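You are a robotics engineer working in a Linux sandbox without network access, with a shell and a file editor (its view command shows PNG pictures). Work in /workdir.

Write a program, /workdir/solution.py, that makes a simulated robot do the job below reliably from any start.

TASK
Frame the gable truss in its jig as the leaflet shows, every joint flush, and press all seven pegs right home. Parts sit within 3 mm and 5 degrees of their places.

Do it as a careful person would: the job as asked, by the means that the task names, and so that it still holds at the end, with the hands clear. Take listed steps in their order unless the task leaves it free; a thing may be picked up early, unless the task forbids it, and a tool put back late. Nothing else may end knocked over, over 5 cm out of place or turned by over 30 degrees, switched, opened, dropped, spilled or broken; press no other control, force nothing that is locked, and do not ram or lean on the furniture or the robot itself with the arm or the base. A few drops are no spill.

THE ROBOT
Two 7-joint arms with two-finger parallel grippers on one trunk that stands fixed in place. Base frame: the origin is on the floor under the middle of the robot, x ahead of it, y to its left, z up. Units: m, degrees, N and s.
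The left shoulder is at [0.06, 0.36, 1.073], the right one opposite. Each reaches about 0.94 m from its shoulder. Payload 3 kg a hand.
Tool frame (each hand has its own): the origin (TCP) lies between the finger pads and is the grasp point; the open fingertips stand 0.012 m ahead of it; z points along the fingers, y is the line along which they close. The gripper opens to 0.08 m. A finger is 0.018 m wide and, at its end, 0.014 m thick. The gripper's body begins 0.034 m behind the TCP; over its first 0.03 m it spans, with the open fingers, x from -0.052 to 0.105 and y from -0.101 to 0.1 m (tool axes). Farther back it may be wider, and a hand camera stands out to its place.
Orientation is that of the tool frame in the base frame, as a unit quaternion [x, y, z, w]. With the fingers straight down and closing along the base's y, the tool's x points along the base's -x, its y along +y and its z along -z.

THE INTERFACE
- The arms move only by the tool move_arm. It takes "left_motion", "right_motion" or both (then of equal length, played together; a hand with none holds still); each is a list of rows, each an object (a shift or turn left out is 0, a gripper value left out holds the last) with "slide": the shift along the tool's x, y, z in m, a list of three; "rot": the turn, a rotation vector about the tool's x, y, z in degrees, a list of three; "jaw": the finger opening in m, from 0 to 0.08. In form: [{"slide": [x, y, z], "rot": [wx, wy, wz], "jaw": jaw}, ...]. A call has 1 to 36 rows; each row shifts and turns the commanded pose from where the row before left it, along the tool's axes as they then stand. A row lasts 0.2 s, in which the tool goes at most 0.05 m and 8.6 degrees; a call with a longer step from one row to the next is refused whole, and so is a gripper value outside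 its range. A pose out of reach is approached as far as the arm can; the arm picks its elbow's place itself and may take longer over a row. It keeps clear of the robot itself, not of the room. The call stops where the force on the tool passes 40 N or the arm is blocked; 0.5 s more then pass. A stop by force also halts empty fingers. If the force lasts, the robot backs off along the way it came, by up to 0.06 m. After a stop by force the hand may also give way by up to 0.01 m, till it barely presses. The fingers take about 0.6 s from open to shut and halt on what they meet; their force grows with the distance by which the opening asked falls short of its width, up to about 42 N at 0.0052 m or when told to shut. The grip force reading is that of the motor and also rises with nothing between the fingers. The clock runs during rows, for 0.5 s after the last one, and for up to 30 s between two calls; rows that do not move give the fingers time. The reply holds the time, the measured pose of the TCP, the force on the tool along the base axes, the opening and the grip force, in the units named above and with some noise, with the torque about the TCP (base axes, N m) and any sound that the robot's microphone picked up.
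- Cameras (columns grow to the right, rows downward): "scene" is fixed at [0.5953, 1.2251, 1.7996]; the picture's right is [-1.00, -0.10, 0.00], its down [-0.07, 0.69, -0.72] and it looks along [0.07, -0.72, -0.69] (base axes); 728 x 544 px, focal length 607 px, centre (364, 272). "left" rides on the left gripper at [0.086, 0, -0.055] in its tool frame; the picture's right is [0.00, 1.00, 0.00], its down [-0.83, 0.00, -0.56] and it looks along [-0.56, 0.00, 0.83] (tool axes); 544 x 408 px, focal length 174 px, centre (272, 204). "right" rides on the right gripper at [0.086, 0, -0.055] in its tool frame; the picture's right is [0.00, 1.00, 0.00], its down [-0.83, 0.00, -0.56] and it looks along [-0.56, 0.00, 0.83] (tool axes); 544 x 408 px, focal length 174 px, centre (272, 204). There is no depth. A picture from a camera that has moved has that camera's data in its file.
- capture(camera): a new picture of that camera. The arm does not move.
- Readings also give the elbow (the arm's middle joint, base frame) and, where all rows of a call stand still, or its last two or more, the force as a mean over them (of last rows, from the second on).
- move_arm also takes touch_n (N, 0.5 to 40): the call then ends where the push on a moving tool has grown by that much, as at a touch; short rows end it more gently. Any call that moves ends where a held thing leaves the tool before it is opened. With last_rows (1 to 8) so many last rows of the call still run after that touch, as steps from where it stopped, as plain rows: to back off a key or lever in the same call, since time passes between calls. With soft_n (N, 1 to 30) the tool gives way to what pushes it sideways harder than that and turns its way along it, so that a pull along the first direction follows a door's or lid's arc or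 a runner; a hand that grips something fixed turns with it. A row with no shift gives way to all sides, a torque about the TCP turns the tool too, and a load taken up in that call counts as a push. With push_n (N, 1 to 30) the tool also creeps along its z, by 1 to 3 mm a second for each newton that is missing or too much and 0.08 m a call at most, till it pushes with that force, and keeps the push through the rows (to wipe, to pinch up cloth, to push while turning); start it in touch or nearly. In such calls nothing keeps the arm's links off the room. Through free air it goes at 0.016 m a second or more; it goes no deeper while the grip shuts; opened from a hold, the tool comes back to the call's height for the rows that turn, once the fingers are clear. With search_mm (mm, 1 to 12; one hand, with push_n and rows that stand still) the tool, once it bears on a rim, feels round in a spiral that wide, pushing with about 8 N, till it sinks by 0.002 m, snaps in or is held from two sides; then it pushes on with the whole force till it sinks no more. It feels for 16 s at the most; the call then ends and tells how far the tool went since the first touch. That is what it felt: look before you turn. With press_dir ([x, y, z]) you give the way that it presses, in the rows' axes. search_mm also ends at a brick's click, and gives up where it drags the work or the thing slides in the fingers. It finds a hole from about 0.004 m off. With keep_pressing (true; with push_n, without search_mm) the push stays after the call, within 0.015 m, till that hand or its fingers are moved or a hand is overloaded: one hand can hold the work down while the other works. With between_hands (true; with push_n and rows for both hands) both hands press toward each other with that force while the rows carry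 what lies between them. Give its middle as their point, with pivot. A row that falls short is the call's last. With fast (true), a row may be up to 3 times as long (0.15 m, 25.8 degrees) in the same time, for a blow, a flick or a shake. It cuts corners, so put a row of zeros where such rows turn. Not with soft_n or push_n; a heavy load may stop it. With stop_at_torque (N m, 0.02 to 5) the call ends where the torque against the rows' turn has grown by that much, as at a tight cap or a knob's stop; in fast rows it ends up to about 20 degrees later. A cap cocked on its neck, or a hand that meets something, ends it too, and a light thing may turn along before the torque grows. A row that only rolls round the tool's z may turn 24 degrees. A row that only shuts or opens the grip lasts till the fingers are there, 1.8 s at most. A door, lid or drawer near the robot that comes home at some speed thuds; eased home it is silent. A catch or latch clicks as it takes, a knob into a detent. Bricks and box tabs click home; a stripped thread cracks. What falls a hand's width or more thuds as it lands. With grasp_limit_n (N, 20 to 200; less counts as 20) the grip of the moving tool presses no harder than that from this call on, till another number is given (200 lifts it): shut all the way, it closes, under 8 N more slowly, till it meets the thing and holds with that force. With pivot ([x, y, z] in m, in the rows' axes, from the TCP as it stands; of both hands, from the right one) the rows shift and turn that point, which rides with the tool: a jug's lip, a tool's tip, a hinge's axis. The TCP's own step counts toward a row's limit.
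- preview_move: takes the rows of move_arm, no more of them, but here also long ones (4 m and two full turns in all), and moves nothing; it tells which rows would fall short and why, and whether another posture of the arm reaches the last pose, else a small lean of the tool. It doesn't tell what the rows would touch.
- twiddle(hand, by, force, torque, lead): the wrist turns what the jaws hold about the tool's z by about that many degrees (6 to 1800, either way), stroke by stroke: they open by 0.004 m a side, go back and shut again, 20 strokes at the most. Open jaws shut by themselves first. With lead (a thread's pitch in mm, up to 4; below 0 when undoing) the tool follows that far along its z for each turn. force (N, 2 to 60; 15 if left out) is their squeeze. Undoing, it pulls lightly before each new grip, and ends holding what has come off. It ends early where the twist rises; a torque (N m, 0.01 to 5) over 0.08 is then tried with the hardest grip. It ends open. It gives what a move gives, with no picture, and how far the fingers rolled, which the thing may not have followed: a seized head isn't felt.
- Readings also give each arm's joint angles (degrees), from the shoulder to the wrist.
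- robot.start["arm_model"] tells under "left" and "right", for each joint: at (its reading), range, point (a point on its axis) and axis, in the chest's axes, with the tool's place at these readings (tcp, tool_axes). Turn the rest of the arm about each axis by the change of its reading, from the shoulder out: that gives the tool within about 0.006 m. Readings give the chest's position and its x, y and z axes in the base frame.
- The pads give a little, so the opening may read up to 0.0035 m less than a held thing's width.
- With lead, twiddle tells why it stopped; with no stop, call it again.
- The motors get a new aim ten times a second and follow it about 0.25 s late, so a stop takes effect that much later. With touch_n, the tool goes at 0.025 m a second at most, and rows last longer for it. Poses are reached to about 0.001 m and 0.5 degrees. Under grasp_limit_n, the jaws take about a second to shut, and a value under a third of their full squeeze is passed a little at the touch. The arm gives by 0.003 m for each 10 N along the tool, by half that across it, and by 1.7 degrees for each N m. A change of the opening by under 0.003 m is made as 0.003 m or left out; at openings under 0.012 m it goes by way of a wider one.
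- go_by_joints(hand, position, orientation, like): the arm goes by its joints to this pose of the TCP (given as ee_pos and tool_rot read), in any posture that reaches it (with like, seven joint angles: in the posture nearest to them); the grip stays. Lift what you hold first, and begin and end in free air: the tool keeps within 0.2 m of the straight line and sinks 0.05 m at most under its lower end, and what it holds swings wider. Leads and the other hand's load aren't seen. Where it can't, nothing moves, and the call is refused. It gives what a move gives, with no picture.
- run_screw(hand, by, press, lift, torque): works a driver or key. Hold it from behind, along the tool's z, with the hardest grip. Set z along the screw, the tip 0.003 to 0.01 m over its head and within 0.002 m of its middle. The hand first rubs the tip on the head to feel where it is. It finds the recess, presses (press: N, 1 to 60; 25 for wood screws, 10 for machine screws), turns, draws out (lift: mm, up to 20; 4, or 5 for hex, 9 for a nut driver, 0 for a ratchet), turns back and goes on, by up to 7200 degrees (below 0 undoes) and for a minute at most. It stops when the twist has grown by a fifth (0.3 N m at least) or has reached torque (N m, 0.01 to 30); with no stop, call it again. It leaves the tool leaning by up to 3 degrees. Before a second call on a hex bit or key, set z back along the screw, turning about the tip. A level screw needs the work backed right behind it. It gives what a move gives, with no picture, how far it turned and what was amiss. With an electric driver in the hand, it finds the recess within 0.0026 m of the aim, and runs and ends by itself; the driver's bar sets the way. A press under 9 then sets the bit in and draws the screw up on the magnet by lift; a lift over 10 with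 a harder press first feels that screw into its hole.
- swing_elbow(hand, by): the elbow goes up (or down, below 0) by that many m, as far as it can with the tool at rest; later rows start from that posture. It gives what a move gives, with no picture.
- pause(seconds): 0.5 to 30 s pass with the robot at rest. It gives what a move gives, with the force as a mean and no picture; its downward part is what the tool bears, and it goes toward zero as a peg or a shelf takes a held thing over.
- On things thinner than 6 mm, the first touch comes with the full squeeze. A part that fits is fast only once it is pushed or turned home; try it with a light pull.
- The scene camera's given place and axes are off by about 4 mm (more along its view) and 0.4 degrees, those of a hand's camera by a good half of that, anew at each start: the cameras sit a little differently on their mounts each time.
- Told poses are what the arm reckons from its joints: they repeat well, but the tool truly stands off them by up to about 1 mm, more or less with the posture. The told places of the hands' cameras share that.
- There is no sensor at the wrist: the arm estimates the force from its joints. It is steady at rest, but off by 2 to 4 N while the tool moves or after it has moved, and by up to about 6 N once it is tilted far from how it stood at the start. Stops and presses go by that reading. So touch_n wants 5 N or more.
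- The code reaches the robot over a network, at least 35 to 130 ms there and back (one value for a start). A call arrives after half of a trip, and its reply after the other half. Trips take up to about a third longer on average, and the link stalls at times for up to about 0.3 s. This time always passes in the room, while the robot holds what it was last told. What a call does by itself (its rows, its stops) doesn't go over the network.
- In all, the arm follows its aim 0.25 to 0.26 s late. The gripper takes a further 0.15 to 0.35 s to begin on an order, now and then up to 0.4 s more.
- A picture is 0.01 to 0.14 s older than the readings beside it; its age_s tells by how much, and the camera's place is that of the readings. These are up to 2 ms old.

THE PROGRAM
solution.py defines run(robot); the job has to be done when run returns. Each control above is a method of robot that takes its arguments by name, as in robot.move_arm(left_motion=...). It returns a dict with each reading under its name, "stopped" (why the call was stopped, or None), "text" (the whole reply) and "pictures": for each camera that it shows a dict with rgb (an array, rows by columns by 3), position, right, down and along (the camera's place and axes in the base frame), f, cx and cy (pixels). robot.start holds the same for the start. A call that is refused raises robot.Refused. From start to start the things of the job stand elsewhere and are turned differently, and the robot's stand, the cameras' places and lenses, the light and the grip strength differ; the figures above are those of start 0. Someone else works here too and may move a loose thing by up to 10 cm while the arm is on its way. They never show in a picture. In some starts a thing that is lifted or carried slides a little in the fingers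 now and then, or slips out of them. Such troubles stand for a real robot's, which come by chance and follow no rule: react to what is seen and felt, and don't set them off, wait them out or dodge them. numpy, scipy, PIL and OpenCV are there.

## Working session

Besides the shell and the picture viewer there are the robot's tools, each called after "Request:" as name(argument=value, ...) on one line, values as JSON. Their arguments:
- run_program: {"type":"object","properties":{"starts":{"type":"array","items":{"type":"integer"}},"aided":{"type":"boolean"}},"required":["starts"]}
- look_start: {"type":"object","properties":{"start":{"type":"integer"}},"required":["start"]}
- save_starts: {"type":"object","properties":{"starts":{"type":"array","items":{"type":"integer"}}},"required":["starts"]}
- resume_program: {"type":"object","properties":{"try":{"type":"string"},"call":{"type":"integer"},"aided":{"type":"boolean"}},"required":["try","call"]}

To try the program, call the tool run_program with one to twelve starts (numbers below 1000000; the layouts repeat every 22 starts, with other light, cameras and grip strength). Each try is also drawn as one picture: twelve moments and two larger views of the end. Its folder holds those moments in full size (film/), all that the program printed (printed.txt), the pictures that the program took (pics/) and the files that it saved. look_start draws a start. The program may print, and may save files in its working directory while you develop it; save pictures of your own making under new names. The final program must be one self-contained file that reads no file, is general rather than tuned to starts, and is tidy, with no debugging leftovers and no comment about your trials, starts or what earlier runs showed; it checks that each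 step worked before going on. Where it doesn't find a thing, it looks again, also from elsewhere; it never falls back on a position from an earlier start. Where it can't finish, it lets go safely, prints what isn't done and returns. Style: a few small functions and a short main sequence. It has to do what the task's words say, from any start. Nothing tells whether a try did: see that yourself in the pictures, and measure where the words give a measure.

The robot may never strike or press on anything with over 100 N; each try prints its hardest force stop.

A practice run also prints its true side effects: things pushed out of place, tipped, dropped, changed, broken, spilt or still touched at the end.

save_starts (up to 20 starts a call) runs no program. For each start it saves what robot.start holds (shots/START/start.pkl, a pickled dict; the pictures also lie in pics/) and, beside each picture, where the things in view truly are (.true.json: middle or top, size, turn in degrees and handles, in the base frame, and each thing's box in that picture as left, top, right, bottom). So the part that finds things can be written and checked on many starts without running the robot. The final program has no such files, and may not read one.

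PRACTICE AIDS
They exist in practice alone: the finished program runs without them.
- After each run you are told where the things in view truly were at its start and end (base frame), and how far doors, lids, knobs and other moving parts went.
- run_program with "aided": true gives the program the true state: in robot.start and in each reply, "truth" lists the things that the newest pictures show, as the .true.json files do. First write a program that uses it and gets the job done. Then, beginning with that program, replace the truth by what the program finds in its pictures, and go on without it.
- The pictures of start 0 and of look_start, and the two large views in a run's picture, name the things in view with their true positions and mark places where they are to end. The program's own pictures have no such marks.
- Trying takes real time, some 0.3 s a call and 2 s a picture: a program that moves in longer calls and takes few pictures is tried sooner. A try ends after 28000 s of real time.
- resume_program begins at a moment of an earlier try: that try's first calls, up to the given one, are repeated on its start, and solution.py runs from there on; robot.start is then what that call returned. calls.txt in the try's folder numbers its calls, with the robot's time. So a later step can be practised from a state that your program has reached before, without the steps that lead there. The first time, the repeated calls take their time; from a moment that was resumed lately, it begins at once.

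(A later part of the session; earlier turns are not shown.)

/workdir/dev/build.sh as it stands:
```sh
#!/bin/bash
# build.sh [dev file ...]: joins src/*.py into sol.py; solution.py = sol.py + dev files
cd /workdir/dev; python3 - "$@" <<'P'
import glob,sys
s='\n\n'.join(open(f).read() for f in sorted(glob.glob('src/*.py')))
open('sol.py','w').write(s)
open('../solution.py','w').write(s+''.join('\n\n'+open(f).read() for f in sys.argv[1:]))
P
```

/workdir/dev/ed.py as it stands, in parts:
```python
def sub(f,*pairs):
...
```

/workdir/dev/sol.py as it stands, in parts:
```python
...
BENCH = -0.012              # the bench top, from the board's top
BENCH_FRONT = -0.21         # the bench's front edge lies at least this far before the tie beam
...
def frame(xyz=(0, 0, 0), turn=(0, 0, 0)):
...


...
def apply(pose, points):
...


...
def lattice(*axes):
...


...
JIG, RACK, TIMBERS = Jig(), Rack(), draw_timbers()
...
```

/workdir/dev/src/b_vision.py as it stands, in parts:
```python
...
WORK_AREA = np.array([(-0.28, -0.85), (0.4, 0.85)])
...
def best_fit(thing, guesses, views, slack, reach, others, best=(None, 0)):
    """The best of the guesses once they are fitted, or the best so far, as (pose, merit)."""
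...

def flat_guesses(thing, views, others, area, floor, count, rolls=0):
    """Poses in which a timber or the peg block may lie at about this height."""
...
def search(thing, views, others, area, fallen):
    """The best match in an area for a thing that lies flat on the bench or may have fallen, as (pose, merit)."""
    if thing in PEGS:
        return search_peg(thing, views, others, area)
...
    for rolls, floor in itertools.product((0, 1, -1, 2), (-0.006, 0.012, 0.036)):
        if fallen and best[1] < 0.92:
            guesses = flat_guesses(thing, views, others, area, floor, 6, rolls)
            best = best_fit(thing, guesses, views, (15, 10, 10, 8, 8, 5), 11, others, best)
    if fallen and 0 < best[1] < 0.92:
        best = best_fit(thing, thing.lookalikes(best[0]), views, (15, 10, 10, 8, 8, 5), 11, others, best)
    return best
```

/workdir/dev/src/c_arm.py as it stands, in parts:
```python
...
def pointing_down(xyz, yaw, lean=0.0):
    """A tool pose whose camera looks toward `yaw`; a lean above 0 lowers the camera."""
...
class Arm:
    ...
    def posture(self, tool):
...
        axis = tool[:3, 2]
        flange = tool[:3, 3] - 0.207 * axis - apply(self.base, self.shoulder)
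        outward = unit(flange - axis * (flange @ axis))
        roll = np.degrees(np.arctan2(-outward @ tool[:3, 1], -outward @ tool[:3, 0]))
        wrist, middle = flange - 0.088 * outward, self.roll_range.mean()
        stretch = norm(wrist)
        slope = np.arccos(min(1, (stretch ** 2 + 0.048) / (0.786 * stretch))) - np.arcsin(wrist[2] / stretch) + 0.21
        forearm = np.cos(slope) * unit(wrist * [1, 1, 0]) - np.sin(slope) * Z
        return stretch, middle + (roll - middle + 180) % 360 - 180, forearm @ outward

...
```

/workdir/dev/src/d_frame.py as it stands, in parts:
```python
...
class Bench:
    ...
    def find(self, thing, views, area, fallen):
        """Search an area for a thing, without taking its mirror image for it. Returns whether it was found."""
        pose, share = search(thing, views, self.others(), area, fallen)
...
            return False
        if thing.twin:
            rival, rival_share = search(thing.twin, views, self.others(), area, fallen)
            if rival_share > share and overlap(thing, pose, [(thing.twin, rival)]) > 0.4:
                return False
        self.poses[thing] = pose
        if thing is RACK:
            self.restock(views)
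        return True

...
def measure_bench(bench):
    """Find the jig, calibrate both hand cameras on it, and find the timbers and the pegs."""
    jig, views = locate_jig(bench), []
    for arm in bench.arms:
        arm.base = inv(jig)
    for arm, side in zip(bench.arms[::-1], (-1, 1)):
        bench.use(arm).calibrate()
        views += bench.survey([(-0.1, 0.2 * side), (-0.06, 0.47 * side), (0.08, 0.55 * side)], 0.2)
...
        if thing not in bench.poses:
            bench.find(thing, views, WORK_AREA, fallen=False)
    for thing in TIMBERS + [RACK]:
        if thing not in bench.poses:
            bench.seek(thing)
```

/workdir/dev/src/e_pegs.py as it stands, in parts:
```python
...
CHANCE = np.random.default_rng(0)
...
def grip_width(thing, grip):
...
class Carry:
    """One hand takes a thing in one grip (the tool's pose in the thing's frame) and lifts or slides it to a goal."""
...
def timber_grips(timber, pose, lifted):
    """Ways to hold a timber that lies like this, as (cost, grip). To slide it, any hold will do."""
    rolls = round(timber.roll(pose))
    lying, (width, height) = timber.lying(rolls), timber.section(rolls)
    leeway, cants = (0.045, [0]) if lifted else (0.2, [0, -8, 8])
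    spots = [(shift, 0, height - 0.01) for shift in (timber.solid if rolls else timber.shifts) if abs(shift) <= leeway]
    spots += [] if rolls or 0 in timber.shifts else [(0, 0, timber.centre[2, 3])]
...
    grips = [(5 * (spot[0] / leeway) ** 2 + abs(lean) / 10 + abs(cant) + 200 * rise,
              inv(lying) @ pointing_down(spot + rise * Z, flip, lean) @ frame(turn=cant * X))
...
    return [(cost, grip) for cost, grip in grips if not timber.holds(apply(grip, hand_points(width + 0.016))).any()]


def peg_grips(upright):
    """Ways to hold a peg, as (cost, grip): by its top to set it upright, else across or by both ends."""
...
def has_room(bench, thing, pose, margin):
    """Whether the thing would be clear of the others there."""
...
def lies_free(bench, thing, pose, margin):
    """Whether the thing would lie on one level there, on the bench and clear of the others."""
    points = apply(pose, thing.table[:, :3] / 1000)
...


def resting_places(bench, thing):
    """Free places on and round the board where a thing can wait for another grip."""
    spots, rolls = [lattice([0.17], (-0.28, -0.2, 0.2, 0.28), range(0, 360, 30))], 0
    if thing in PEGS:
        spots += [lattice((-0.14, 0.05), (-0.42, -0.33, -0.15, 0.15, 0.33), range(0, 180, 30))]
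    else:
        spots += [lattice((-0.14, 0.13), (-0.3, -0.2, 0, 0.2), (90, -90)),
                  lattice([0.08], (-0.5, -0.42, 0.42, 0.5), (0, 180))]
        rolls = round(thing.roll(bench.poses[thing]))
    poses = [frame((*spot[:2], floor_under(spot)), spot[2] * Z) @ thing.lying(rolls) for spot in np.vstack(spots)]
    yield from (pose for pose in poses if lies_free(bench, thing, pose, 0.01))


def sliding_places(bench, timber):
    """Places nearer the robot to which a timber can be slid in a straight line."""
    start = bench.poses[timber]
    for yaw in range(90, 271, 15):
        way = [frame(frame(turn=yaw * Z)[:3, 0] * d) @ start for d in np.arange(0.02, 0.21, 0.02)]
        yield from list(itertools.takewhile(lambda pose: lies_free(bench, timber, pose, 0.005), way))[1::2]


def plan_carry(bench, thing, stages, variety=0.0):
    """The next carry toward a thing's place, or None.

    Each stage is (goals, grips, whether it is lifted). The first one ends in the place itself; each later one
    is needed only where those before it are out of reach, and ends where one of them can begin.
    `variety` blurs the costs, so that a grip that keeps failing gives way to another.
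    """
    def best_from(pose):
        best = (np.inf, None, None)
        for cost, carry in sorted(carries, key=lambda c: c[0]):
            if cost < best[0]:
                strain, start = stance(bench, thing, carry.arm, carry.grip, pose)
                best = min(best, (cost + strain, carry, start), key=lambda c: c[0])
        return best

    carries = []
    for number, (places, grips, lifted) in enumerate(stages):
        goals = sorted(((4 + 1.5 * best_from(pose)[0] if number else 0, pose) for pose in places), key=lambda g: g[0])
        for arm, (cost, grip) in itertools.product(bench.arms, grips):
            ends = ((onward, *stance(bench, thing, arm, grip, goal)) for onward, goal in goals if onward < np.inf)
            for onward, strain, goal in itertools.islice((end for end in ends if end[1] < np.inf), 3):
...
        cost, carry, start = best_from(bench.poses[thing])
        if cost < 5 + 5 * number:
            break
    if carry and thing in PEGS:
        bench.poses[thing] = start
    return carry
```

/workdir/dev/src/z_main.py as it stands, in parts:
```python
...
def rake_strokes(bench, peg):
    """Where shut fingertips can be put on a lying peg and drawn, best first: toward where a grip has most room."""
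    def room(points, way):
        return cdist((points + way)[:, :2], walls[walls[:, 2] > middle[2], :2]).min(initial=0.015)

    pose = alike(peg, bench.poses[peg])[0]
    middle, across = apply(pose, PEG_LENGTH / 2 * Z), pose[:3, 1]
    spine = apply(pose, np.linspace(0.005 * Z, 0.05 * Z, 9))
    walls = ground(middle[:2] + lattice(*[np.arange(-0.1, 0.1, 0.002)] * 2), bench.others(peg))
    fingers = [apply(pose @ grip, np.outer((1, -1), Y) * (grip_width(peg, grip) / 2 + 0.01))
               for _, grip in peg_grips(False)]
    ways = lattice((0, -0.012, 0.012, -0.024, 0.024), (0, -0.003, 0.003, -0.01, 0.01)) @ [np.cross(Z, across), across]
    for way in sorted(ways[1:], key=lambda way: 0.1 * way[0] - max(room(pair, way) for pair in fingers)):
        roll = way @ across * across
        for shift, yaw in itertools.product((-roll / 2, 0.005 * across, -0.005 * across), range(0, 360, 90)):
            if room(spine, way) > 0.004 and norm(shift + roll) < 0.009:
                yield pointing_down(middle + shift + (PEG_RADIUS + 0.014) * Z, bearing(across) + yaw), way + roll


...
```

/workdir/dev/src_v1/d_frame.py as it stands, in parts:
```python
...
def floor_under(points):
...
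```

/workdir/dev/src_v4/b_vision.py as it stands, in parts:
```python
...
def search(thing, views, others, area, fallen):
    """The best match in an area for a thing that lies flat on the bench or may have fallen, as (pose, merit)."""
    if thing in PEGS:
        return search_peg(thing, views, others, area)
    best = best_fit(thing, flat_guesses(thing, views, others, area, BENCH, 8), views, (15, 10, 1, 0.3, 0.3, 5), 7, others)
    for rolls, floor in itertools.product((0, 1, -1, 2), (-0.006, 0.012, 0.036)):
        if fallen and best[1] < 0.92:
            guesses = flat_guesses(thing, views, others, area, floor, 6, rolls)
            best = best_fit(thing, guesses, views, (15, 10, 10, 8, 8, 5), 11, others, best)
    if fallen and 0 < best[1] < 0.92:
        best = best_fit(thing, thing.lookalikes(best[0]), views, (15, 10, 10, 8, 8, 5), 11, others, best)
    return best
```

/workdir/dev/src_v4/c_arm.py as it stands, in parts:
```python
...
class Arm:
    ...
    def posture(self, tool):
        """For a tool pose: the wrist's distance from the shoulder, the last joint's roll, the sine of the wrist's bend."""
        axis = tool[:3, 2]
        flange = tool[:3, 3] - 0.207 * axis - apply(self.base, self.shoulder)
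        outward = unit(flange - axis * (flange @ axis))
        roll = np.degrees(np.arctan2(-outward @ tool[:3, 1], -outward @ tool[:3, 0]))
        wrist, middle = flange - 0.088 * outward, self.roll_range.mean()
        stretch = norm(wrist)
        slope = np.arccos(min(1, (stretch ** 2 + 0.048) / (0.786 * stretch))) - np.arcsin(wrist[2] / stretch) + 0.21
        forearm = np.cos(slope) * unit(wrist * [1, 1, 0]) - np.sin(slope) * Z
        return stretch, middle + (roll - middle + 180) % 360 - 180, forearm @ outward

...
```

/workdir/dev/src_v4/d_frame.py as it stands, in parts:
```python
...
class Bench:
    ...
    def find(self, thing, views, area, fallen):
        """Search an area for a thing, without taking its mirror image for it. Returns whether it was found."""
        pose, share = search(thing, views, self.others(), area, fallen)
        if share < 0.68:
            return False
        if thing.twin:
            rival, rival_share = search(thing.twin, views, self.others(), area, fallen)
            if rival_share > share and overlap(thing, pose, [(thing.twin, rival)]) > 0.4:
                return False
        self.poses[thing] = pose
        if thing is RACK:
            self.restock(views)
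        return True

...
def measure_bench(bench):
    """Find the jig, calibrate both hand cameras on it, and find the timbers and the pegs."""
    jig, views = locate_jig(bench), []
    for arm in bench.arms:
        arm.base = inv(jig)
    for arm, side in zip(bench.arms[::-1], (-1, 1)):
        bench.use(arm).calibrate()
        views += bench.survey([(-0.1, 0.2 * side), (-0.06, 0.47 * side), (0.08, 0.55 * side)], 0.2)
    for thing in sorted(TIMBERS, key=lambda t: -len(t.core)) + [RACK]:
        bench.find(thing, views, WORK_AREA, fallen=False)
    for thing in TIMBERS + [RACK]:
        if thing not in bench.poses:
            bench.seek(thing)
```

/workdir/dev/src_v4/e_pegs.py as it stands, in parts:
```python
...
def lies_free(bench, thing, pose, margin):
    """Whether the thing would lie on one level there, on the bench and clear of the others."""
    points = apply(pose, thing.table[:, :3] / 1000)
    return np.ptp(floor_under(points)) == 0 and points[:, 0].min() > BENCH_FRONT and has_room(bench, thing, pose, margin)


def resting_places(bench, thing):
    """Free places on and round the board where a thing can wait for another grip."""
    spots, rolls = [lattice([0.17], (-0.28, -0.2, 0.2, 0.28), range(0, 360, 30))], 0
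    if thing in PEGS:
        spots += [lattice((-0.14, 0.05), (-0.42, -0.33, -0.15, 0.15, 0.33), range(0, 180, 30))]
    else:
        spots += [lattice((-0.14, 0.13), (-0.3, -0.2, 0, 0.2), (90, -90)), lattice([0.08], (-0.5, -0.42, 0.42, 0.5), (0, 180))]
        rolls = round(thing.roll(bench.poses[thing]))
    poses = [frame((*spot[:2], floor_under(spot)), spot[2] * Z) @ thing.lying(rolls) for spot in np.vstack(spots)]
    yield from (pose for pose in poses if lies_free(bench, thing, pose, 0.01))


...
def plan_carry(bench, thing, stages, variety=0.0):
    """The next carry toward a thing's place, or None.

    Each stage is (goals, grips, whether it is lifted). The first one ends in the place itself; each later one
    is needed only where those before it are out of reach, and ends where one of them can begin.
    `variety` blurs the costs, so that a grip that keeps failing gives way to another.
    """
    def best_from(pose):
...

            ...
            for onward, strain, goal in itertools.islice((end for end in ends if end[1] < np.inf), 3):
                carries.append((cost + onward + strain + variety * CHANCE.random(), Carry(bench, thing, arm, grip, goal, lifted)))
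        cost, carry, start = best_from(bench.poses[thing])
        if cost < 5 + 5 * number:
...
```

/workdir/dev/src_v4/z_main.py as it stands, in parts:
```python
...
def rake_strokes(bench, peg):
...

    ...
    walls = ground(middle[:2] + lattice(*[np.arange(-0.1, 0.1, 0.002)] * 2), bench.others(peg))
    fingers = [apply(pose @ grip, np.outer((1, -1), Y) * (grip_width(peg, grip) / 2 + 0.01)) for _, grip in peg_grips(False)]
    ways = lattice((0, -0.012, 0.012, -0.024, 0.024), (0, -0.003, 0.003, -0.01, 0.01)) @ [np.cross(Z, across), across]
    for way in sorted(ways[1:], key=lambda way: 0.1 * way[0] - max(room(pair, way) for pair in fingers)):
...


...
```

```bash
cd /workdir/dev; python3 - <<'P'
from ed import *
sub('src/b_vision.py',
"""    best = best_fit(thing, flat_guesses(thing, views, others, area, BENCH, 8), views, (15, 10, 1, 0.3, 0.3, 5), 7, others)
""","""    guesses = flat_guesses(thing, views, others, area, BENCH, 8)
    best = best_fit(thing, guesses, views, (15, 10, 1, 0.3, 0.3, 5), 7, others)
""")
sub('src/c_arm.py',
'''"""For a tool pose: the wrist's distance from the shoulder, the last joint's roll, the sine of the wrist's bend."""''',
'''"""For a tool pose: the wrist's distance from the shoulder, its roll, and the sine of its bend."""''')
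sub('src/e_pegs.py',
"""    return np.ptp(floor_under(points)) == 0 and points[:, 0].min() > BENCH_FRONT and has_room(bench, thing, pose, margin)
""","""    supported = np.ptp(floor_under(points)) == 0 and points[:, 0].min() > BENCH_FRONT
    return supported and has_room(bench, thing, pose, margin)
""",
"""        spots += [lattice((-0.14, 0.13), (-0.3, -0.2, 0, 0.2), (90, -90)), lattice([0.08], (-0.5, -0.42, 0.42, 0.5), (0, 180))]
""","""        spots += [lattice((-0.14, 0.13), (-0.3, -0.2, 0, 0.2), (90, -90)),
                  lattice([0.08], (-0.5, -0.42, 0.42, 0.5), (0, 180))]
""",
"""        way = [frame(frame(turn=yaw * Z)[:3, 0] * d) @ start for d in np.arange(0.02, 0.21, 0.02)]
""","""        way = [frame(frame(turn=yaw * Z)[:3, 0] * d) @ start for d in np.arange(0.02, 0.21, 0.02)]
""",
"""                carries.append((cost + onward + strain + variety * CHANCE.random(), Carry(bench, thing, arm, grip, goal, lifted)))
""","""                total = cost + onward + strain + variety * CHANCE.random()
                carries.append((total, Carry(bench, thing, arm, grip, goal, lifted)))
""",
"""    grips = [(5 * (spot[0] / leeway) ** 2 + abs(lean) / 10 + abs(cant) + 200 * rise,
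              inv(lying) @ pointing_down(spot + rise * Z, flip, lean) @ frame(turn=cant * X))
             for spot, rise, flip, lean, cant in itertools.product(spots, (0, 0.006), (0, 180), range(-24, 31, 6), cants)]
""","""    choices = itertools.product(spots, (0, 0.006), (0, 180), range(-24, 31, 6), cants)
    grips = [(5 * (spot[0] / leeway) ** 2 + abs(lean) / 10 + abs(cant) + 200 * rise,
              inv(lying) @ pointing_down(spot + rise * Z, flip, lean) @ frame(turn=cant * X))
             for spot, rise, flip, lean, cant in choices]
""")
sub('src/z_main.py',
"""    fingers = [apply(pose @ grip, np.outer((1, -1), Y) * (grip_width(peg, grip) / 2 + 0.01)) for _, grip in peg_grips(False)]
""","""    fingers = [apply(pose @ grip, np.outer((1, -1), Y) * (grip_width(peg, grip) / 2 + 0.01))
               for _, grip in peg_grips(False)]
""")
sub('src/d_frame.py',
"""        if share < 0.68:
""","""        if share < (0.73 if thing in TIMBERS else 0.68):
""",
"""    for thing in sorted(TIMBERS, key=lambda t: -len(t.core)) + [RACK]:
        bench.find(thing, views, WORK_AREA, fallen=False)
""","""    for thing in 2 * sorted(TIMBERS, key=lambda t: -len(t.core)) + [RACK]:
        if thing not in bench.poses:
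            bench.find(thing, views, WORK_AREA, fallen=False)
""")
P
awk 'length>120{print FILENAME": "FNR": "length}' src/*.py; ./build.sh; ls ../runs | tail -40; cat rp.py | head -60
```

```text
014_start5
015_start0
015_start18
015_start2
015_start7
016_start7
017_start0
017_start1
017_start10
017_start11
017_start12
017_start18
017_start5
017_start6
017_start8
017_start9
018_start12
019_start8
020_start8
021_start8
022_start13
022_start14
022_start15
022_start16
022_start17
022_start20
022_start21
022_start6
022_start8
023_start15
024_start15
025_start15
026_start21
027_start15
028_start15
029_start15
030_start24
030_start25
030_start26
030_start29
# replay helpers
import pickle,glob,cv2,numpy as np
from PIL import Image
import sol
from sol import *
from tools import grid
np.set_printoptions(precision=1,suppress=True,linewidth=180)
def shape(n): return {**{t.name:t for t in TIMBERS},'Jig':JIG,'peg':Peg(),'stub':PEGS[0],'peg block':RACK,'hole':PEG_HOLE}[n]
class Run:
    def __init__(s,name):
        a=str(name).split('.'); s.dir=glob.glob('/workdir/runs/%03d_start%s'%(int(a[0]),(a+['*'])[1]))[0]
        s.fits,s.views,s.arms=pickle.load(open(s.dir+'/fits.pkl','rb'))[:3]
        s.poses={}; s.snap=pickle.load(open(s.dir+'/fits.pkl','rb'))[-1]
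        fs=sorted((f for f in glob.glob(s.dir+'/pics/*.png') if '/000_' not in f),key=lambda f:int(f.split('/')[-1].split('_')[0]))
        ids=sorted(i for i in s.views if i>0); s.files=dict(zip(ids[::-1],fs[::-1]))
        for f in s.fits:
            for i,p in f[2]:
                s.poses[i]=inv(f[6])@p if f[0]=='Jig' else p
    def view(s,i,pose=None):
        f=s.files[i]; pic,jaw=s.views[i]
        pic=dict(pic,rgb=np.array(Image.open(f).convert('RGB')))
        b,m,*w=s.arms['right' in f] if 'scene' not in f else (s.arms[0][0],HOME)
        v=View(pic,b,m,jaw); v.id=i; v.rgb*=w[0] if w else 1
        if pose is not None: v.pose=pose
        elif i in s.poses: v.pose=s.poses[i]
        return v
    def refit(s,k):
        n,g,vs,slack,reach,oth,p=s.fits[k]
        return shape(n),g,[s.view(i,q) for i,q in vs],slack,reach,[(shape(o),q) for o,q in oth],p
def overlay(v,items,others=(),sc=2,reach=2,crop=True,m=25):
    im=cv2.resize(np.uint8(np.clip(v.rgb[:,:,::-1],0,255)),None,fx=sc,fy=sc,interpolation=cv2.INTER_CUBIC); allp=[]
    for sh,pose in items:
        pts,pix,nrm,found,kinds=match(v,sh,pose,reach,others)
        if not len(pts): continue
        q=v.project(apply(pose,pts)); allp.append(q)
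        for a,b,f in zip(q,pix,found):
            c=(0,255,0) if f and norm(a-b)<1.3 else (0,0,255) if not f else (255,0,255)
            cv2.circle(im,tuple(np.int32((a+.5)*sc)),1,c,-1)
    if crop and allp:
        q=np.vstack(allp); lo=np.maximum(0,np.int32((q.min(0)-m)*sc)); hi=np.int32((q.max(0)+m)*sc); im=im[lo[1]:hi[1],lo[0]:hi[0]].copy()
    cv2.putText(im,str(v.id),(3,14),0,.5,(255,255,255),2); cv2.putText(im,str(v.id),(3,14),0,.5,(0,0,0),1)
    return im
def showfits(run,ks,out='/tmp/o.png',sc=2,n=3,guess=False):
    ims=[]
    for k in ks:
        sh,g,vs,slack,reach,oth,p=run.refit(k); q,share=fit(sh,g,vs,slack,reach,oth)
        print(k,getattr(sh,'name',''),'%.2f'%share,(q@sh.centre-sh.centre)[:3,3]*1000,turn_of(q))
        ims+=[overlay(v,[(sh,g if guess else q)],oth,sc) for v in vs]
    cv2.imwrite(out,grid(ims,n))
if __name__=='__main__':
    import sys
    showfits(Run(sys.argv[1]),[int(a) for a in sys.argv[2:]])
```

```bash
cd /workdir/dev; ./build.sh dbg.py; python3 -c "import ast;ast.parse(open('/workdir/solution.py').read())"
```

```text
(no output)
```

Request:
run_program(starts=[40,41,42,43,44,45,46,47,48,49,50,59])

```text
start 40: the program ran to its end; ended at 891 s after 422 calls; force stops 2, the hardest at 44 N; side effects: none; picture: runs/031_start40/film.png
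truly, at the start (base frame, m): tie beam middle [0.489, 0.437, 0.759], turned -88.0 degrees; king post middle [0.792, 0.874, 0.759], turned -2.0 degrees; left strut middle [0.541, 0.932, 0.759], turned -107.0 degrees; right strut middle [0.499, -0.215, 0.759], turned 82.0 degrees; left rafter middle [0.816, 0.769, 0.759], turned -10.0 degrees; right rafter middle [0.725, -0.078, 0.759], turned -5.0 degrees; oak peg middle [0.592, -0.182, 0.775], turned -85.0 degrees; oak peg middle [0.635, -0.179, 0.775], turned -85.0 degrees; oak peg middle [0.678, -0.175, 0.775], turned -85.0 degrees; oak peg middle [0.72, -0.171, 0.775], turned -85.0 degrees; oak peg middle [0.596, -0.224, 0.775], turned -85.0 degrees; oak peg middle [0.638, -0.22, 0.775], turned -85.0 degrees; oak peg middle [0.681, -0.217, 0.775], turned -85.0 degrees; peg block middle [0.658, -0.198, 0.754], turned -85.0 degrees
truly, at the end (base frame, m): tie beam middle [0.644, 0.35, 0.771], turned -90.0 degrees; king post middle [0.732, 0.35, 0.771], turned 0.0 degrees; left strut middle [0.729, 0.409, 0.771], turned -127.0 degrees; right strut middle [0.73, 0.292, 0.771], turned -53.0 degrees; left rafter middle [0.717, 0.514, 0.771], turned -53.0 degrees; right rafter middle [0.718, 0.187, 0.771], turned -127.0 degrees; oak peg middle [0.644, 0.35, 0.78], turned -38.0 degrees; oak peg middle [0.763, 0.248, 0.78], turned -68.0 degrees; oak peg middle [0.645, 0.09, 0.78], turned -59.0 degrees; oak peg middle [0.644, 0.61, 0.78], turned -9.0 degrees; oak peg middle [0.829, 0.365, 0.78], turned -34.0 degrees; oak peg middle [0.829, 0.336, 0.78], turned -78.0 degrees
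real s 1434

start 41: the program ran to its end; ended at 897 s after 429 calls; force stops 0; side effects: none; picture: runs/031_start41/film.png
truly, at the start (base frame, m): tie beam middle [0.494, 0.178, 0.759], turned -90.0 degrees; king post middle [0.719, 0.737, 0.759], turned 169.0 degrees; left strut middle [0.479, 0.635, 0.759], turned -93.0 degrees; right strut middle [0.482, -0.334, 0.759], turned -76.0 degrees; left rafter middle [0.748, 0.612, 0.759], turned -6.0 degrees; right rafter middle [0.776, -0.282, 0.759], turned 3.0 degrees; oak peg middle [0.705, -0.366, 0.775], turned -124.0 degrees; oak peg middle [0.741, -0.39, 0.775], turned -124.0 degrees; oak peg middle [0.776, -0.414, 0.775], turned -124.0 degrees; oak peg middle [0.812, -0.438, 0.775], turned -124.0 degrees; oak peg middle [0.681, -0.401, 0.775], turned -124.0 degrees; oak peg middle [0.717, -0.425, 0.775], turned -124.0 degrees; oak peg middle [0.753, -0.449, 0.775], turned -124.0 degrees; peg block middle [0.747, -0.42, 0.754], turned -124.0 degrees
truly, at the end (base frame, m): tie beam middle [0.644, 0.149, 0.771], turned -90.0 degrees; king post middle [0.731, 0.149, 0.771], turned 0.0 degrees; left strut middle [0.729, 0.208, 0.771], turned -127.0 degrees; right strut middle [0.728, 0.09, 0.771], turned -53.0 degrees; left rafter middle [0.716, 0.312, 0.771], turned -53.0 degrees; right rafter middle [0.716, -0.015, 0.771], turned -127.0 degrees; oak peg middle [0.761, 0.252, 0.78], turned -50.0 degrees; oak peg middle [0.644, 0.149, 0.78], turned -79.0 degrees; oak peg middle [0.761, 0.046, 0.78], turned -51.0 degrees; oak peg middle [0.643, -0.111, 0.78], turned -78.0 degrees; oak peg middle [0.644, 0.409, 0.78], turned -41.0 degrees; oak peg middle [0.827, 0.163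, 0.78], turned -56.0 degrees; oak peg middle [0.827, 0.134, 0.78], turned -57.0 degrees; peg block middle [0.747, -0.42, 0.754], turned -124.0 degrees
real s 1352

start 42: the program ran to its end; ended at 996 s after 479 calls; force stops 2, the hardest at 40 N; side effects: none; picture: runs/031_start42/film.png
truly, at the start (base frame, m): tie beam middle [0.505, 0.288, 0.759], turned -90.0 degrees; king post middle [0.755, 0.845, 0.759], turned 180.0 degrees; left strut middle [0.484, 0.766, 0.759], turned -89.0 degrees; right strut middle [0.53, -0.184, 0.759], turned -87.0 degrees; left rafter middle [0.746, 0.74, 0.759], turned -5.0 degrees; right rafter middle [0.846, -0.155, 0.759], turned 0.0 degrees; oak peg middle [0.694, -0.229, 0.775], turned -93.0 degrees; oak peg middle [0.737, -0.231, 0.775], turned -93.0 degrees; oak peg middle [0.779, -0.234, 0.775], turned -93.0 degrees; oak peg middle [0.822, -0.236, 0.775], turned -93.0 degrees; oak peg middle [0.691, -0.271, 0.775], turned -93.0 degrees; oak peg middle [0.734, -0.273, 0.775], turned -93.0 degrees; oak peg middle [0.777, -0.275, 0.775], turned -93.0 degrees; peg block middle [0.757, -0.253, 0.754], turned -93.0 degrees
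truly, at the end (base frame, m): tie beam middle [0.644, 0.3, 0.771], turned -90.0 degrees; king post middle [0.731, 0.3, 0.771], turned 0.0 degrees; left strut middle [0.729, 0.359, 0.771], turned -127.0 degrees; right strut middle [0.729, 0.242, 0.771], turned -53.0 degrees; left rafter middle [0.716, 0.464, 0.771], turned -53.0 degrees; right rafter middle [0.717, 0.137, 0.771], turned -127.0 degrees; oak peg middle [0.762, 0.403, 0.78], turned -96.0 degrees; oak peg middle [0.644, 0.3, 0.78], turned -16.0 degrees; oak peg middle [0.762, 0.198, 0.78], turned -54.0 degrees; oak peg middle [0.644, 0.04, 0.78], turned -72.0 degrees; oak peg middle [0.644, 0.56, 0.78], turned -17.0 degrees; oak peg middle [0.828, 0.315, 0.78], turned -35.0 degrees; oak peg middle [0.828, 0.285, 0.78], turned -48.0 degrees
real s 1546

start 43: the program ran to its end; ended at 1056 s after 470 calls; force stops 0; side effects: none; picture: runs/031_start43/film.png
truly, at the start (base frame, m): tie beam middle [0.495, 0.249, 0.759], turned -88.0 degrees; king post middle [0.764, 0.789, 0.759], turned -1.0 degrees; left strut middle [0.524, 0.718, 0.759], turned -66.0 degrees; right strut middle [0.473, -0.176, 0.759], turned -89.0 degrees; left rafter middle [0.897, 0.669, 0.759], turned 2.0 degrees; right rafter middle [0.813, -0.18, 0.759], turned -5.0 degrees; oak peg middle [0.611, -0.264, 0.775], turned -98.0 degrees; oak peg middle [0.654, -0.27, 0.775], turned -98.0 degrees; oak peg middle [0.697, -0.276, 0.775], turned -98.0 degrees; oak peg middle [0.739, -0.282, 0.775], turned -98.0 degrees; oak peg middle [0.606, -0.306, 0.775], turned -98.0 degrees; oak peg middle [0.648, -0.312, 0.775], turned -98.0 degrees; oak peg middle [0.691, -0.318, 0.775], turned -98.0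 degrees; peg block middle [0.672, -0.294, 0.754], turned -98.0 degrees
truly, at the end (base frame, m): tie beam middle [0.644, 0.249, 0.771], turned -90.0 degrees; king post middle [0.731, 0.249, 0.771], turned 0.0 degrees; left strut middle [0.729, 0.308, 0.771], turned -127.0 degrees; right strut middle [0.728, 0.191, 0.771], turned -53.0 degrees; left rafter middle [0.717, 0.413, 0.771], turned -53.0 degrees; right rafter middle [0.716, 0.086, 0.771], turned -127.0 degrees; oak peg middle [0.762, 0.352, 0.78], turned -114.0 degrees; oak peg middle [0.644, 0.249, 0.78], turned -148.0 degrees; oak peg middle [0.645, 0.509, 0.78], turned -23.0 degrees; oak peg middle [0.828, 0.264, 0.78], turned -52.0 degrees; oak peg middle [0.828, 0.234, 0.78], turned -48.0 degrees; peg block middle [0.672, -0.294, 0.754], turned -98.0 degrees
real s 1560

start 44: the program ran to its end; ended at 1013 s after 469 calls; force stops 1, the hardest at 40 N; side effects: none; picture: runs/031_start44/film.png
truly, at the start (base frame, m): tie beam middle [0.536, 0.153, 0.759], turned -87.0 degrees; king post middle [0.744, 0.661, 0.759], turned -178.0 degrees; left strut middle [0.518, 0.59, 0.759], turned -91.0 degrees; right strut middle [0.585, -0.326, 0.759], turned -78.0 degrees; left rafter middle [0.832, 0.575, 0.759], turned 2.0 degrees; right rafter middle [0.852, -0.276, 0.759], turned -177.0 degrees; oak peg middle [0.709, -0.359, 0.775], turned -127.0 degrees; oak peg middle [0.743, -0.385, 0.775], turned -127.0 degrees; oak peg middle [0.777, -0.411, 0.775], turned -127.0 degrees; oak peg middle [0.812, -0.437, 0.775], turned -127.0 degrees; oak peg middle [0.683, -0.393, 0.775], turned -127.0 degrees; oak peg middle [0.718, -0.419, 0.775], turned -127.0 degrees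; oak peg middle [0.752, -0.445, 0.775], turned -127.0 degrees; peg block middle [0.748, -0.415, 0.754], turned -127.0 degrees
truly, at the end (base frame, m): tie beam middle [0.694, 0.15, 0.771], turned -90.0 degrees; king post middle [0.781, 0.151, 0.771], turned 0.0 degrees; left strut middle [0.779, 0.209, 0.771], turned -126.0 degrees; right strut middle [0.779, 0.092, 0.771], turned -53.0 degrees; left rafter middle [0.766, 0.315, 0.771], turned -53.0 degrees; right rafter middle [0.767, -0.012, 0.771], turned -127.0 degrees; oak peg middle [0.812, 0.254, 0.78], turned -89.0 degrees; oak peg middle [0.694, 0.15, 0.78], turned -143.0 degrees; oak peg middle [0.812, 0.048, 0.78], turned -157.0 degrees; oak peg middle [0.693, 0.41, 0.78], turned -78.0 degrees; oak peg middle [0.878, 0.167, 0.78], turned -112.0 degrees; oak peg middle [0.878, 0.137, 0.78], turned -40.0 degrees; peg block middle [0.748, -0.415, 0.754], turned -127.0 degrees
real s 1537

start 45: the program ran to its end; ended at 802 s after 399 calls; force stops 0; side effects: none; picture: runs/031_start45/film.png
truly, at the start (base frame, m): tie beam middle [0.492, 0.194, 0.759], turned -90.0 degrees; king post middle [0.745, 0.776, 0.759], turned 22.0 degrees; left strut middle [0.503, 0.678, 0.759], turned -94.0 degrees; right strut middle [0.485, -0.251, 0.759], turned -91.0 degrees; left rafter middle [0.759, 0.631, 0.759], turned -6.0 degrees; right rafter middle [0.726, -0.418, 0.759], turned 12.0 degrees; oak peg middle [0.549, -0.223, 0.775], turned -91.0 degrees; oak peg middle [0.592, -0.224, 0.775], turned -91.0 degrees; oak peg middle [0.635, -0.225, 0.775], turned -91.0 degrees; oak peg middle [0.678, -0.226, 0.775], turned -91.0 degrees; oak peg middle [0.548, -0.265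, 0.775], turned -91.0 degrees; oak peg middle [0.591, -0.266, 0.775], turned -91.0 degrees; oak peg middle [0.634, -0.267, 0.775], turned -91.0 degrees; peg block middle [0.613, -0.245, 0.754], turned -91.0 degrees; truss leaflet middle [1.057, 0.181, 0.873], turned -99.0 degrees
truly, at the end (base frame, m): tie beam middle [0.644, 0.2, 0.771], turned -90.0 degrees; king post middle [0.731, 0.2, 0.771], turned 0.0 degrees; left strut middle [0.728, 0.259, 0.771], turned -127.0 degrees; right strut middle [0.729, 0.142, 0.771], turned -53.0 degrees; left rafter middle [0.716, 0.363, 0.771], turned -53.0 degrees; right rafter middle [0.717, 0.037, 0.771], turned -127.0 degrees; oak peg middle [0.761, 0.303, 0.78], turned -44.0 degrees; oak peg middle [0.644, 0.2, 0.78], turned -57.0 degrees; oak peg middle [0.762, 0.098, 0.78], turned -66.0 degrees; oak peg middle [0.643, 0.46, 0.78], turned -36.0 degrees; oak peg middle [0.828, 0.215, 0.78], turned -64.0 degrees; oak peg middle [0.828, 0.186, 0.78], turned -11.0 degrees; peg block middle [0.613, -0.246, 0.754], turned -91.0 degrees
real s 1304

start 46: the program ran to its end; ended at 775 s after 375 calls; force stops 0; side effects: none; picture: runs/031_start46/film.png
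truly, at the start (base frame, m): tie beam middle [0.484, 0.226, 0.759], turned -91.0 degrees; king post middle [0.811, 0.834, 0.759], turned -22.0 degrees; left strut middle [0.526, 0.741, 0.759], turned -90.0 degrees; right strut middle [0.632, -0.365, 0.759], turned 161.0 degrees; left rafter middle [0.807, 0.709, 0.759], turned 0.0 degrees; right rafter middle [0.735, -0.166, 0.759], turned -2.0 degrees; oak peg middle [0.539, -0.238, 0.775], turned -93.0 degrees; oak peg middle [0.582, -0.24, 0.775], turned -93.0 degrees; oak peg middle [0.625, -0.242, 0.775], turned -93.0 degrees; oak peg middle [0.668, -0.245, 0.775], turned -93.0 degrees; oak peg middle [0.537, -0.279, 0.775], turned -93.0 degrees; oak peg middle [0.58, -0.282, 0.775], turned -93.0 degrees; oak peg middle [0.623, -0.284, 0.775], turned -93.0 degrees; peg block middle [0.602, -0.262, 0.754], turned -93.0 degrees
truly, at the end (base frame, m): tie beam middle [0.644, 0.25, 0.771], turned -90.0 degrees; king post middle [0.731, 0.25, 0.771], turned 0.0 degrees; left strut middle [0.728, 0.308, 0.771], turned -127.0 degrees; right strut middle [0.729, 0.191, 0.771], turned -53.0 degrees; left rafter middle [0.716, 0.413, 0.771], turned -53.0 degrees; right rafter middle [0.717, 0.087, 0.771], turned -127.0 degrees; oak peg middle [0.644, 0.25, 0.78], turned -55.0 degrees; oak peg middle [0.762, 0.148, 0.78], turned -104.0 degrees; oak peg middle [0.644, -0.01, 0.78], turned -70.0 degrees; oak peg middle [0.644, 0.51, 0.78], turned -30.0 degrees; oak peg middle [0.828, 0.265, 0.78], turned -30.0 degrees; oak peg middle [0.828, 0.236, 0.78], turned -94.0 degrees; peg block middle [0.602, -0.262, 0.754], turned -93.0 degrees
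real s 1219

start 47: the program ran to its end; ended at 225 s after 100 calls; force stops 0; side effects: none; picture: runs/031_start47/film.png
truly, at the start (base frame, m): tie beam middle [0.497, 0.381, 0.759], turned -90.0 degrees; king post middle [0.667, 0.926, 0.759], turned 147.0 degrees; left strut middle [0.463, 0.809, 0.759], turned -100.0 degrees; right strut middle [0.474, -0.13, 0.759], turned 85.0 degrees; left rafter middle [0.766, 0.767, 0.759], turned -1.0 degrees; right rafter middle [0.814, -0.087, 0.759], turned -1.0 degrees; oak peg middle [0.549, -0.177, 0.775], turned -91.0 degrees; oak peg middle [0.592, -0.178, 0.775], turned -91.0 degrees; oak peg middle [0.635, -0.179, 0.775], turned -91.0 degrees; oak peg middle [0.678, -0.179, 0.775], turned -91.0 degrees; oak peg middle [0.549, -0.219, 0.775], turned -91.0 degrees; oak peg middle [0.592, -0.22, 0.775], turned -91.0 degrees; oak peg middle [0.635, -0.221, 0.775], turned -91.0 degrees; peg block middle [0.613, -0.199, 0.754], turned -91.0 degrees
truly, at the end (base frame, m): tie beam middle [0.644, 0.349, 0.771], turned -90.0 degrees; king post middle [0.74, 0.905, 0.759], turned 148.0 degrees; left strut middle [0.463, 0.809, 0.759], turned -100.0 degrees; right strut middle [0.474, -0.13, 0.759], turned 85.0 degrees; left rafter middle [0.504, 0.551, 0.759], turned 90.0 degrees; right rafter middle [0.814, -0.087, 0.759], turned -1.0 degrees; oak peg middle [0.549, -0.177, 0.775], turned -91.0 degrees; oak peg middle [0.592, -0.178, 0.775], turned -91.0 degrees; oak peg middle [0.635, -0.179, 0.775], turned -91.0 degrees; oak peg middle [0.678, -0.179, 0.775], turned -91.0 degrees; oak peg middle [0.549, -0.219, 0.775], turned -91.0 degrees; oak peg middle [0.592, -0.22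, 0.775], turned -91.0 degrees; oak peg middle [0.635, -0.221, 0.775], turned -91.0 degrees; peg block middle [0.613, -0.199, 0.754], turned -91.0 degrees
Stopped: no hand can take the king post where it lies. Not in place: king post, left strut, right strut, left rafter, right rafter, 7 of the pegs.
real s 409

start 48: the program ran to its end; ended at 1138 s after 519 calls; force stops 0; side effects: none; picture: runs/031_start48/film.png
truly, at the start (base frame, m): tie beam middle [0.497, 0.178, 0.759], turned -90.0 degrees; king post middle [0.751, 0.725, 0.759], turned 170.0 degrees; left strut middle [0.532, 0.684, 0.759], turned -102.0 degrees; right strut middle [0.5, -0.36, 0.759], turned 101.0 degrees; left rafter middle [0.834, 0.619, 0.759], turned -2.0 degrees; right rafter middle [0.748, -0.235, 0.759], turned 2.0 degrees; oak peg middle [0.668, -0.317, 0.775], turned -125.0 degrees; oak peg middle [0.703, -0.342, 0.775], turned -125.0 degrees; oak peg middle [0.738, -0.366, 0.775], turned -125.0 degrees; oak peg middle [0.773, -0.391, 0.775], turned -125.0 degrees; oak peg middle [0.643, -0.351, 0.775], turned -125.0 degrees; oak peg middle [0.678, -0.376, 0.775], turned -125.0 degrees; oak peg middle [0.714, -0.401, 0.775], turned -125.0 degrees; peg block middle [0.708, -0.371, 0.754], turned -125.0 degrees
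truly, at the end (base frame, m): tie beam middle [0.644, 0.2, 0.771], turned -90.0 degrees; king post middle [0.731, 0.2, 0.771], turned 0.0 degrees; left strut middle [0.729, 0.258, 0.771], turned -127.0 degrees; right strut middle [0.728, 0.141, 0.771], turned -53.0 degrees; left rafter middle [0.717, 0.363, 0.771], turned -53.0 degrees; right rafter middle [0.716, 0.036, 0.771], turned -127.0 degrees; oak peg middle [0.762, 0.302, 0.78], turned -54.0 degrees; oak peg middle [0.644, 0.2, 0.78], turned -145.0 degrees; oak peg middle [0.762, 0.097, 0.78], turned -158.0 degrees; oak peg middle [0.643, -0.061, 0.78], turned -95.0 degrees; oak peg middle [0.644, 0.46, 0.78], turned -55.0 degrees; oak peg middle [0.828, 0.214, 0.78], turned -72.0 degrees; oak peg middle [0.828, 0.184, 0.78], turned -76.0 degrees; peg block middle [0.708, -0.371, 0.754], turned -125.0 degrees
real s 1711

start 49: the program ran to its end; ended at 1327 s after 643 calls; force stops 0; side effects: none; picture: runs/031_start49/film.png
truly, at the start (base frame, m): tie beam middle [0.487, 0.259, 0.759], turned -93.0 degrees; king post middle [0.739, 0.756, 0.759], turned 1.0 degrees; left strut middle [0.473, 0.729, 0.759], turned -96.0 degrees; right strut middle [0.555, -0.229, 0.759], turned -109.0 degrees; left rafter middle [0.767, 0.666, 0.759], turned 3.0 degrees; right rafter middle [0.853, -0.171, 0.759], turned 2.0 degrees; oak peg middle [0.667, -0.253, 0.775], turned -87.0 degrees; oak peg middle [0.71, -0.251, 0.775], turned -87.0 degrees; oak peg middle [0.753, -0.249, 0.775], turned -87.0 degrees; oak peg middle [0.796, -0.246, 0.775], turned -87.0 degrees; oak peg middle [0.67, -0.295, 0.775], turned -87.0 degrees; oak peg middle [0.713, -0.293, 0.775], turned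 -87.0 degrees; oak peg middle [0.756, -0.291, 0.775], turned -87.0 degrees; peg block middle [0.733, -0.271, 0.754], turned -87.0 degrees
truly, at the end (base frame, m): tie beam middle [0.644, 0.25, 0.771], turned -90.0 degrees; king post middle [0.731, 0.25, 0.771], turned 0.0 degrees; left strut middle [0.729, 0.309, 0.771], turned -127.0 degrees; right strut middle [0.729, 0.191, 0.771], turned -53.0 degrees; left rafter middle [0.717, 0.413, 0.771], turned -53.0 degrees; right rafter middle [0.716, 0.086, 0.771], turned -127.0 degrees; oak peg middle [0.762, 0.353, 0.78], turned -90.0 degrees; oak peg middle [0.644, 0.25, 0.78], turned -123.0 degrees; oak peg middle [0.761, 0.147, 0.78], turned -148.0 degrees; oak peg middle [0.643, -0.01, 0.78], turned -69.0 degrees; oak peg middle [0.645, 0.51, 0.78], turned -19.0 degrees; oak peg middle [0.828, 0.264, 0.78], turned -19.0 degrees; oak peg middle [0.828, 0.234, 0.78], turned 80.0 degrees; peg block middle [0.733, -0.271, 0.754], turned -87.0 degrees
real s 2002

start 50: the program ran to its end; ended at 1012 s after 500 calls; force stops 0; side effects: none; picture: runs/031_start50/film.png
truly, at the start (base frame, m): tie beam middle [0.528, 0.11, 0.759], turned -88.0 degrees; king post middle [0.787, 0.73, 0.759], turned 141.0 degrees; left strut middle [0.544, 0.613, 0.759], turned -86.0 degrees; right strut middle [0.608, -0.429, 0.759], turned 95.0 degrees; left rafter middle [0.807, 0.564, 0.759], turned -1.0 degrees; right rafter middle [0.796, -0.288, 0.759], turned -8.0 degrees; oak peg middle [0.693, -0.398, 0.775], turned -85.0 degrees; oak peg middle [0.736, -0.394, 0.775], turned -85.0 degrees; oak peg middle [0.778, -0.39, 0.775], turned -85.0 degrees; oak peg middle [0.821, -0.387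, 0.775], turned -85.0 degrees; oak peg middle [0.696, -0.44, 0.775], turned -85.0 degrees; oak peg middle [0.739, -0.436, 0.775], turned -85.0 degrees; oak peg middle [0.782, -0.432, 0.775], turned -85.0 degrees; peg block middle [0.759, -0.413, 0.754], turned -85.0 degrees
truly, at the end (base frame, m): tie beam middle [0.694, 0.15, 0.771], turned -90.0 degrees; king post middle [0.781, 0.15, 0.771], turned 0.0 degrees; left strut middle [0.779, 0.208, 0.771], turned -127.0 degrees; right strut middle [0.779, 0.091, 0.771], turned -53.0 degrees; left rafter middle [0.766, 0.313, 0.771], turned -53.0 degrees; right rafter middle [0.766, -0.013, 0.771], turned -127.0 degrees; oak peg middle [0.694, 0.41, 0.78], turned -23.0 degrees; oak peg middle [0.878, 0.165, 0.78], turned -69.0 degrees; oak peg middle [0.878, 0.135, 0.78], turned -1.0 degrees; oak peg middle [0.812, 0.252, 0.78], turned -47.0 degrees; peg block middle [0.759, -0.413, 0.754], turned -85.0 degrees
real s 1497

start 59: the program ran to its end; ended at 962 s after 433 calls; force stops 0; side effects: none; picture: runs/031_start59/film.png
truly, at the start (base frame, m): tie beam middle [0.511, 0.262, 0.759], turned -90.0 degrees; king post middle [0.708, 0.828, 0.759], turned -141.0 degrees; left strut middle [0.494, 0.82, 0.759], turned 110.0 degrees; right strut middle [0.503, -0.333, 0.759], turned -90.0 degrees; left rafter middle [0.78, 0.659, 0.759], turned -2.0 degrees; right rafter middle [0.797, -0.214, 0.759], turned 2.0 degrees; oak peg middle [0.572, -0.283, 0.775], turned -97.0 degrees; oak peg middle [0.614, -0.289, 0.775], turned -97.0 degrees; oak peg middle [0.657, -0.294, 0.775], turned -97.0 degrees; oak peg middle [0.7, -0.3, 0.775], turned -97.0 degrees; oak peg middle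 [0.566, -0.325, 0.775], turned -97.0 degrees; oak peg middle [0.609, -0.33, 0.775], turned -97.0 degrees; oak peg middle [0.652, -0.336, 0.775], turned -97.0 degrees; peg block middle [0.633, -0.312, 0.754], turned -97.0 degrees
truly, at the end (base frame, m): tie beam middle [0.644, 0.25, 0.771], turned -90.0 degrees; king post middle [0.731, 0.249, 0.771], turned 0.0 degrees; left strut middle [0.729, 0.308, 0.771], turned -127.0 degrees; right strut middle [0.728, 0.191, 0.771], turned -54.0 degrees; left rafter middle [0.717, 0.413, 0.771], turned -53.0 degrees; right rafter middle [0.716, 0.085, 0.771], turned -127.0 degrees; oak peg middle [0.763, 0.352, 0.78], turned -11.0 degrees; oak peg middle [0.645, 0.51, 0.78], turned -121.0 degrees; oak peg middle [0.828, 0.264, 0.78], turned -36.0 degrees; oak peg middle [0.828, 0.234, 0.78], turned -48.0 degrees; peg block middle [0.633, -0.312, 0.754], turned -97.0 degrees
real s 1427
```

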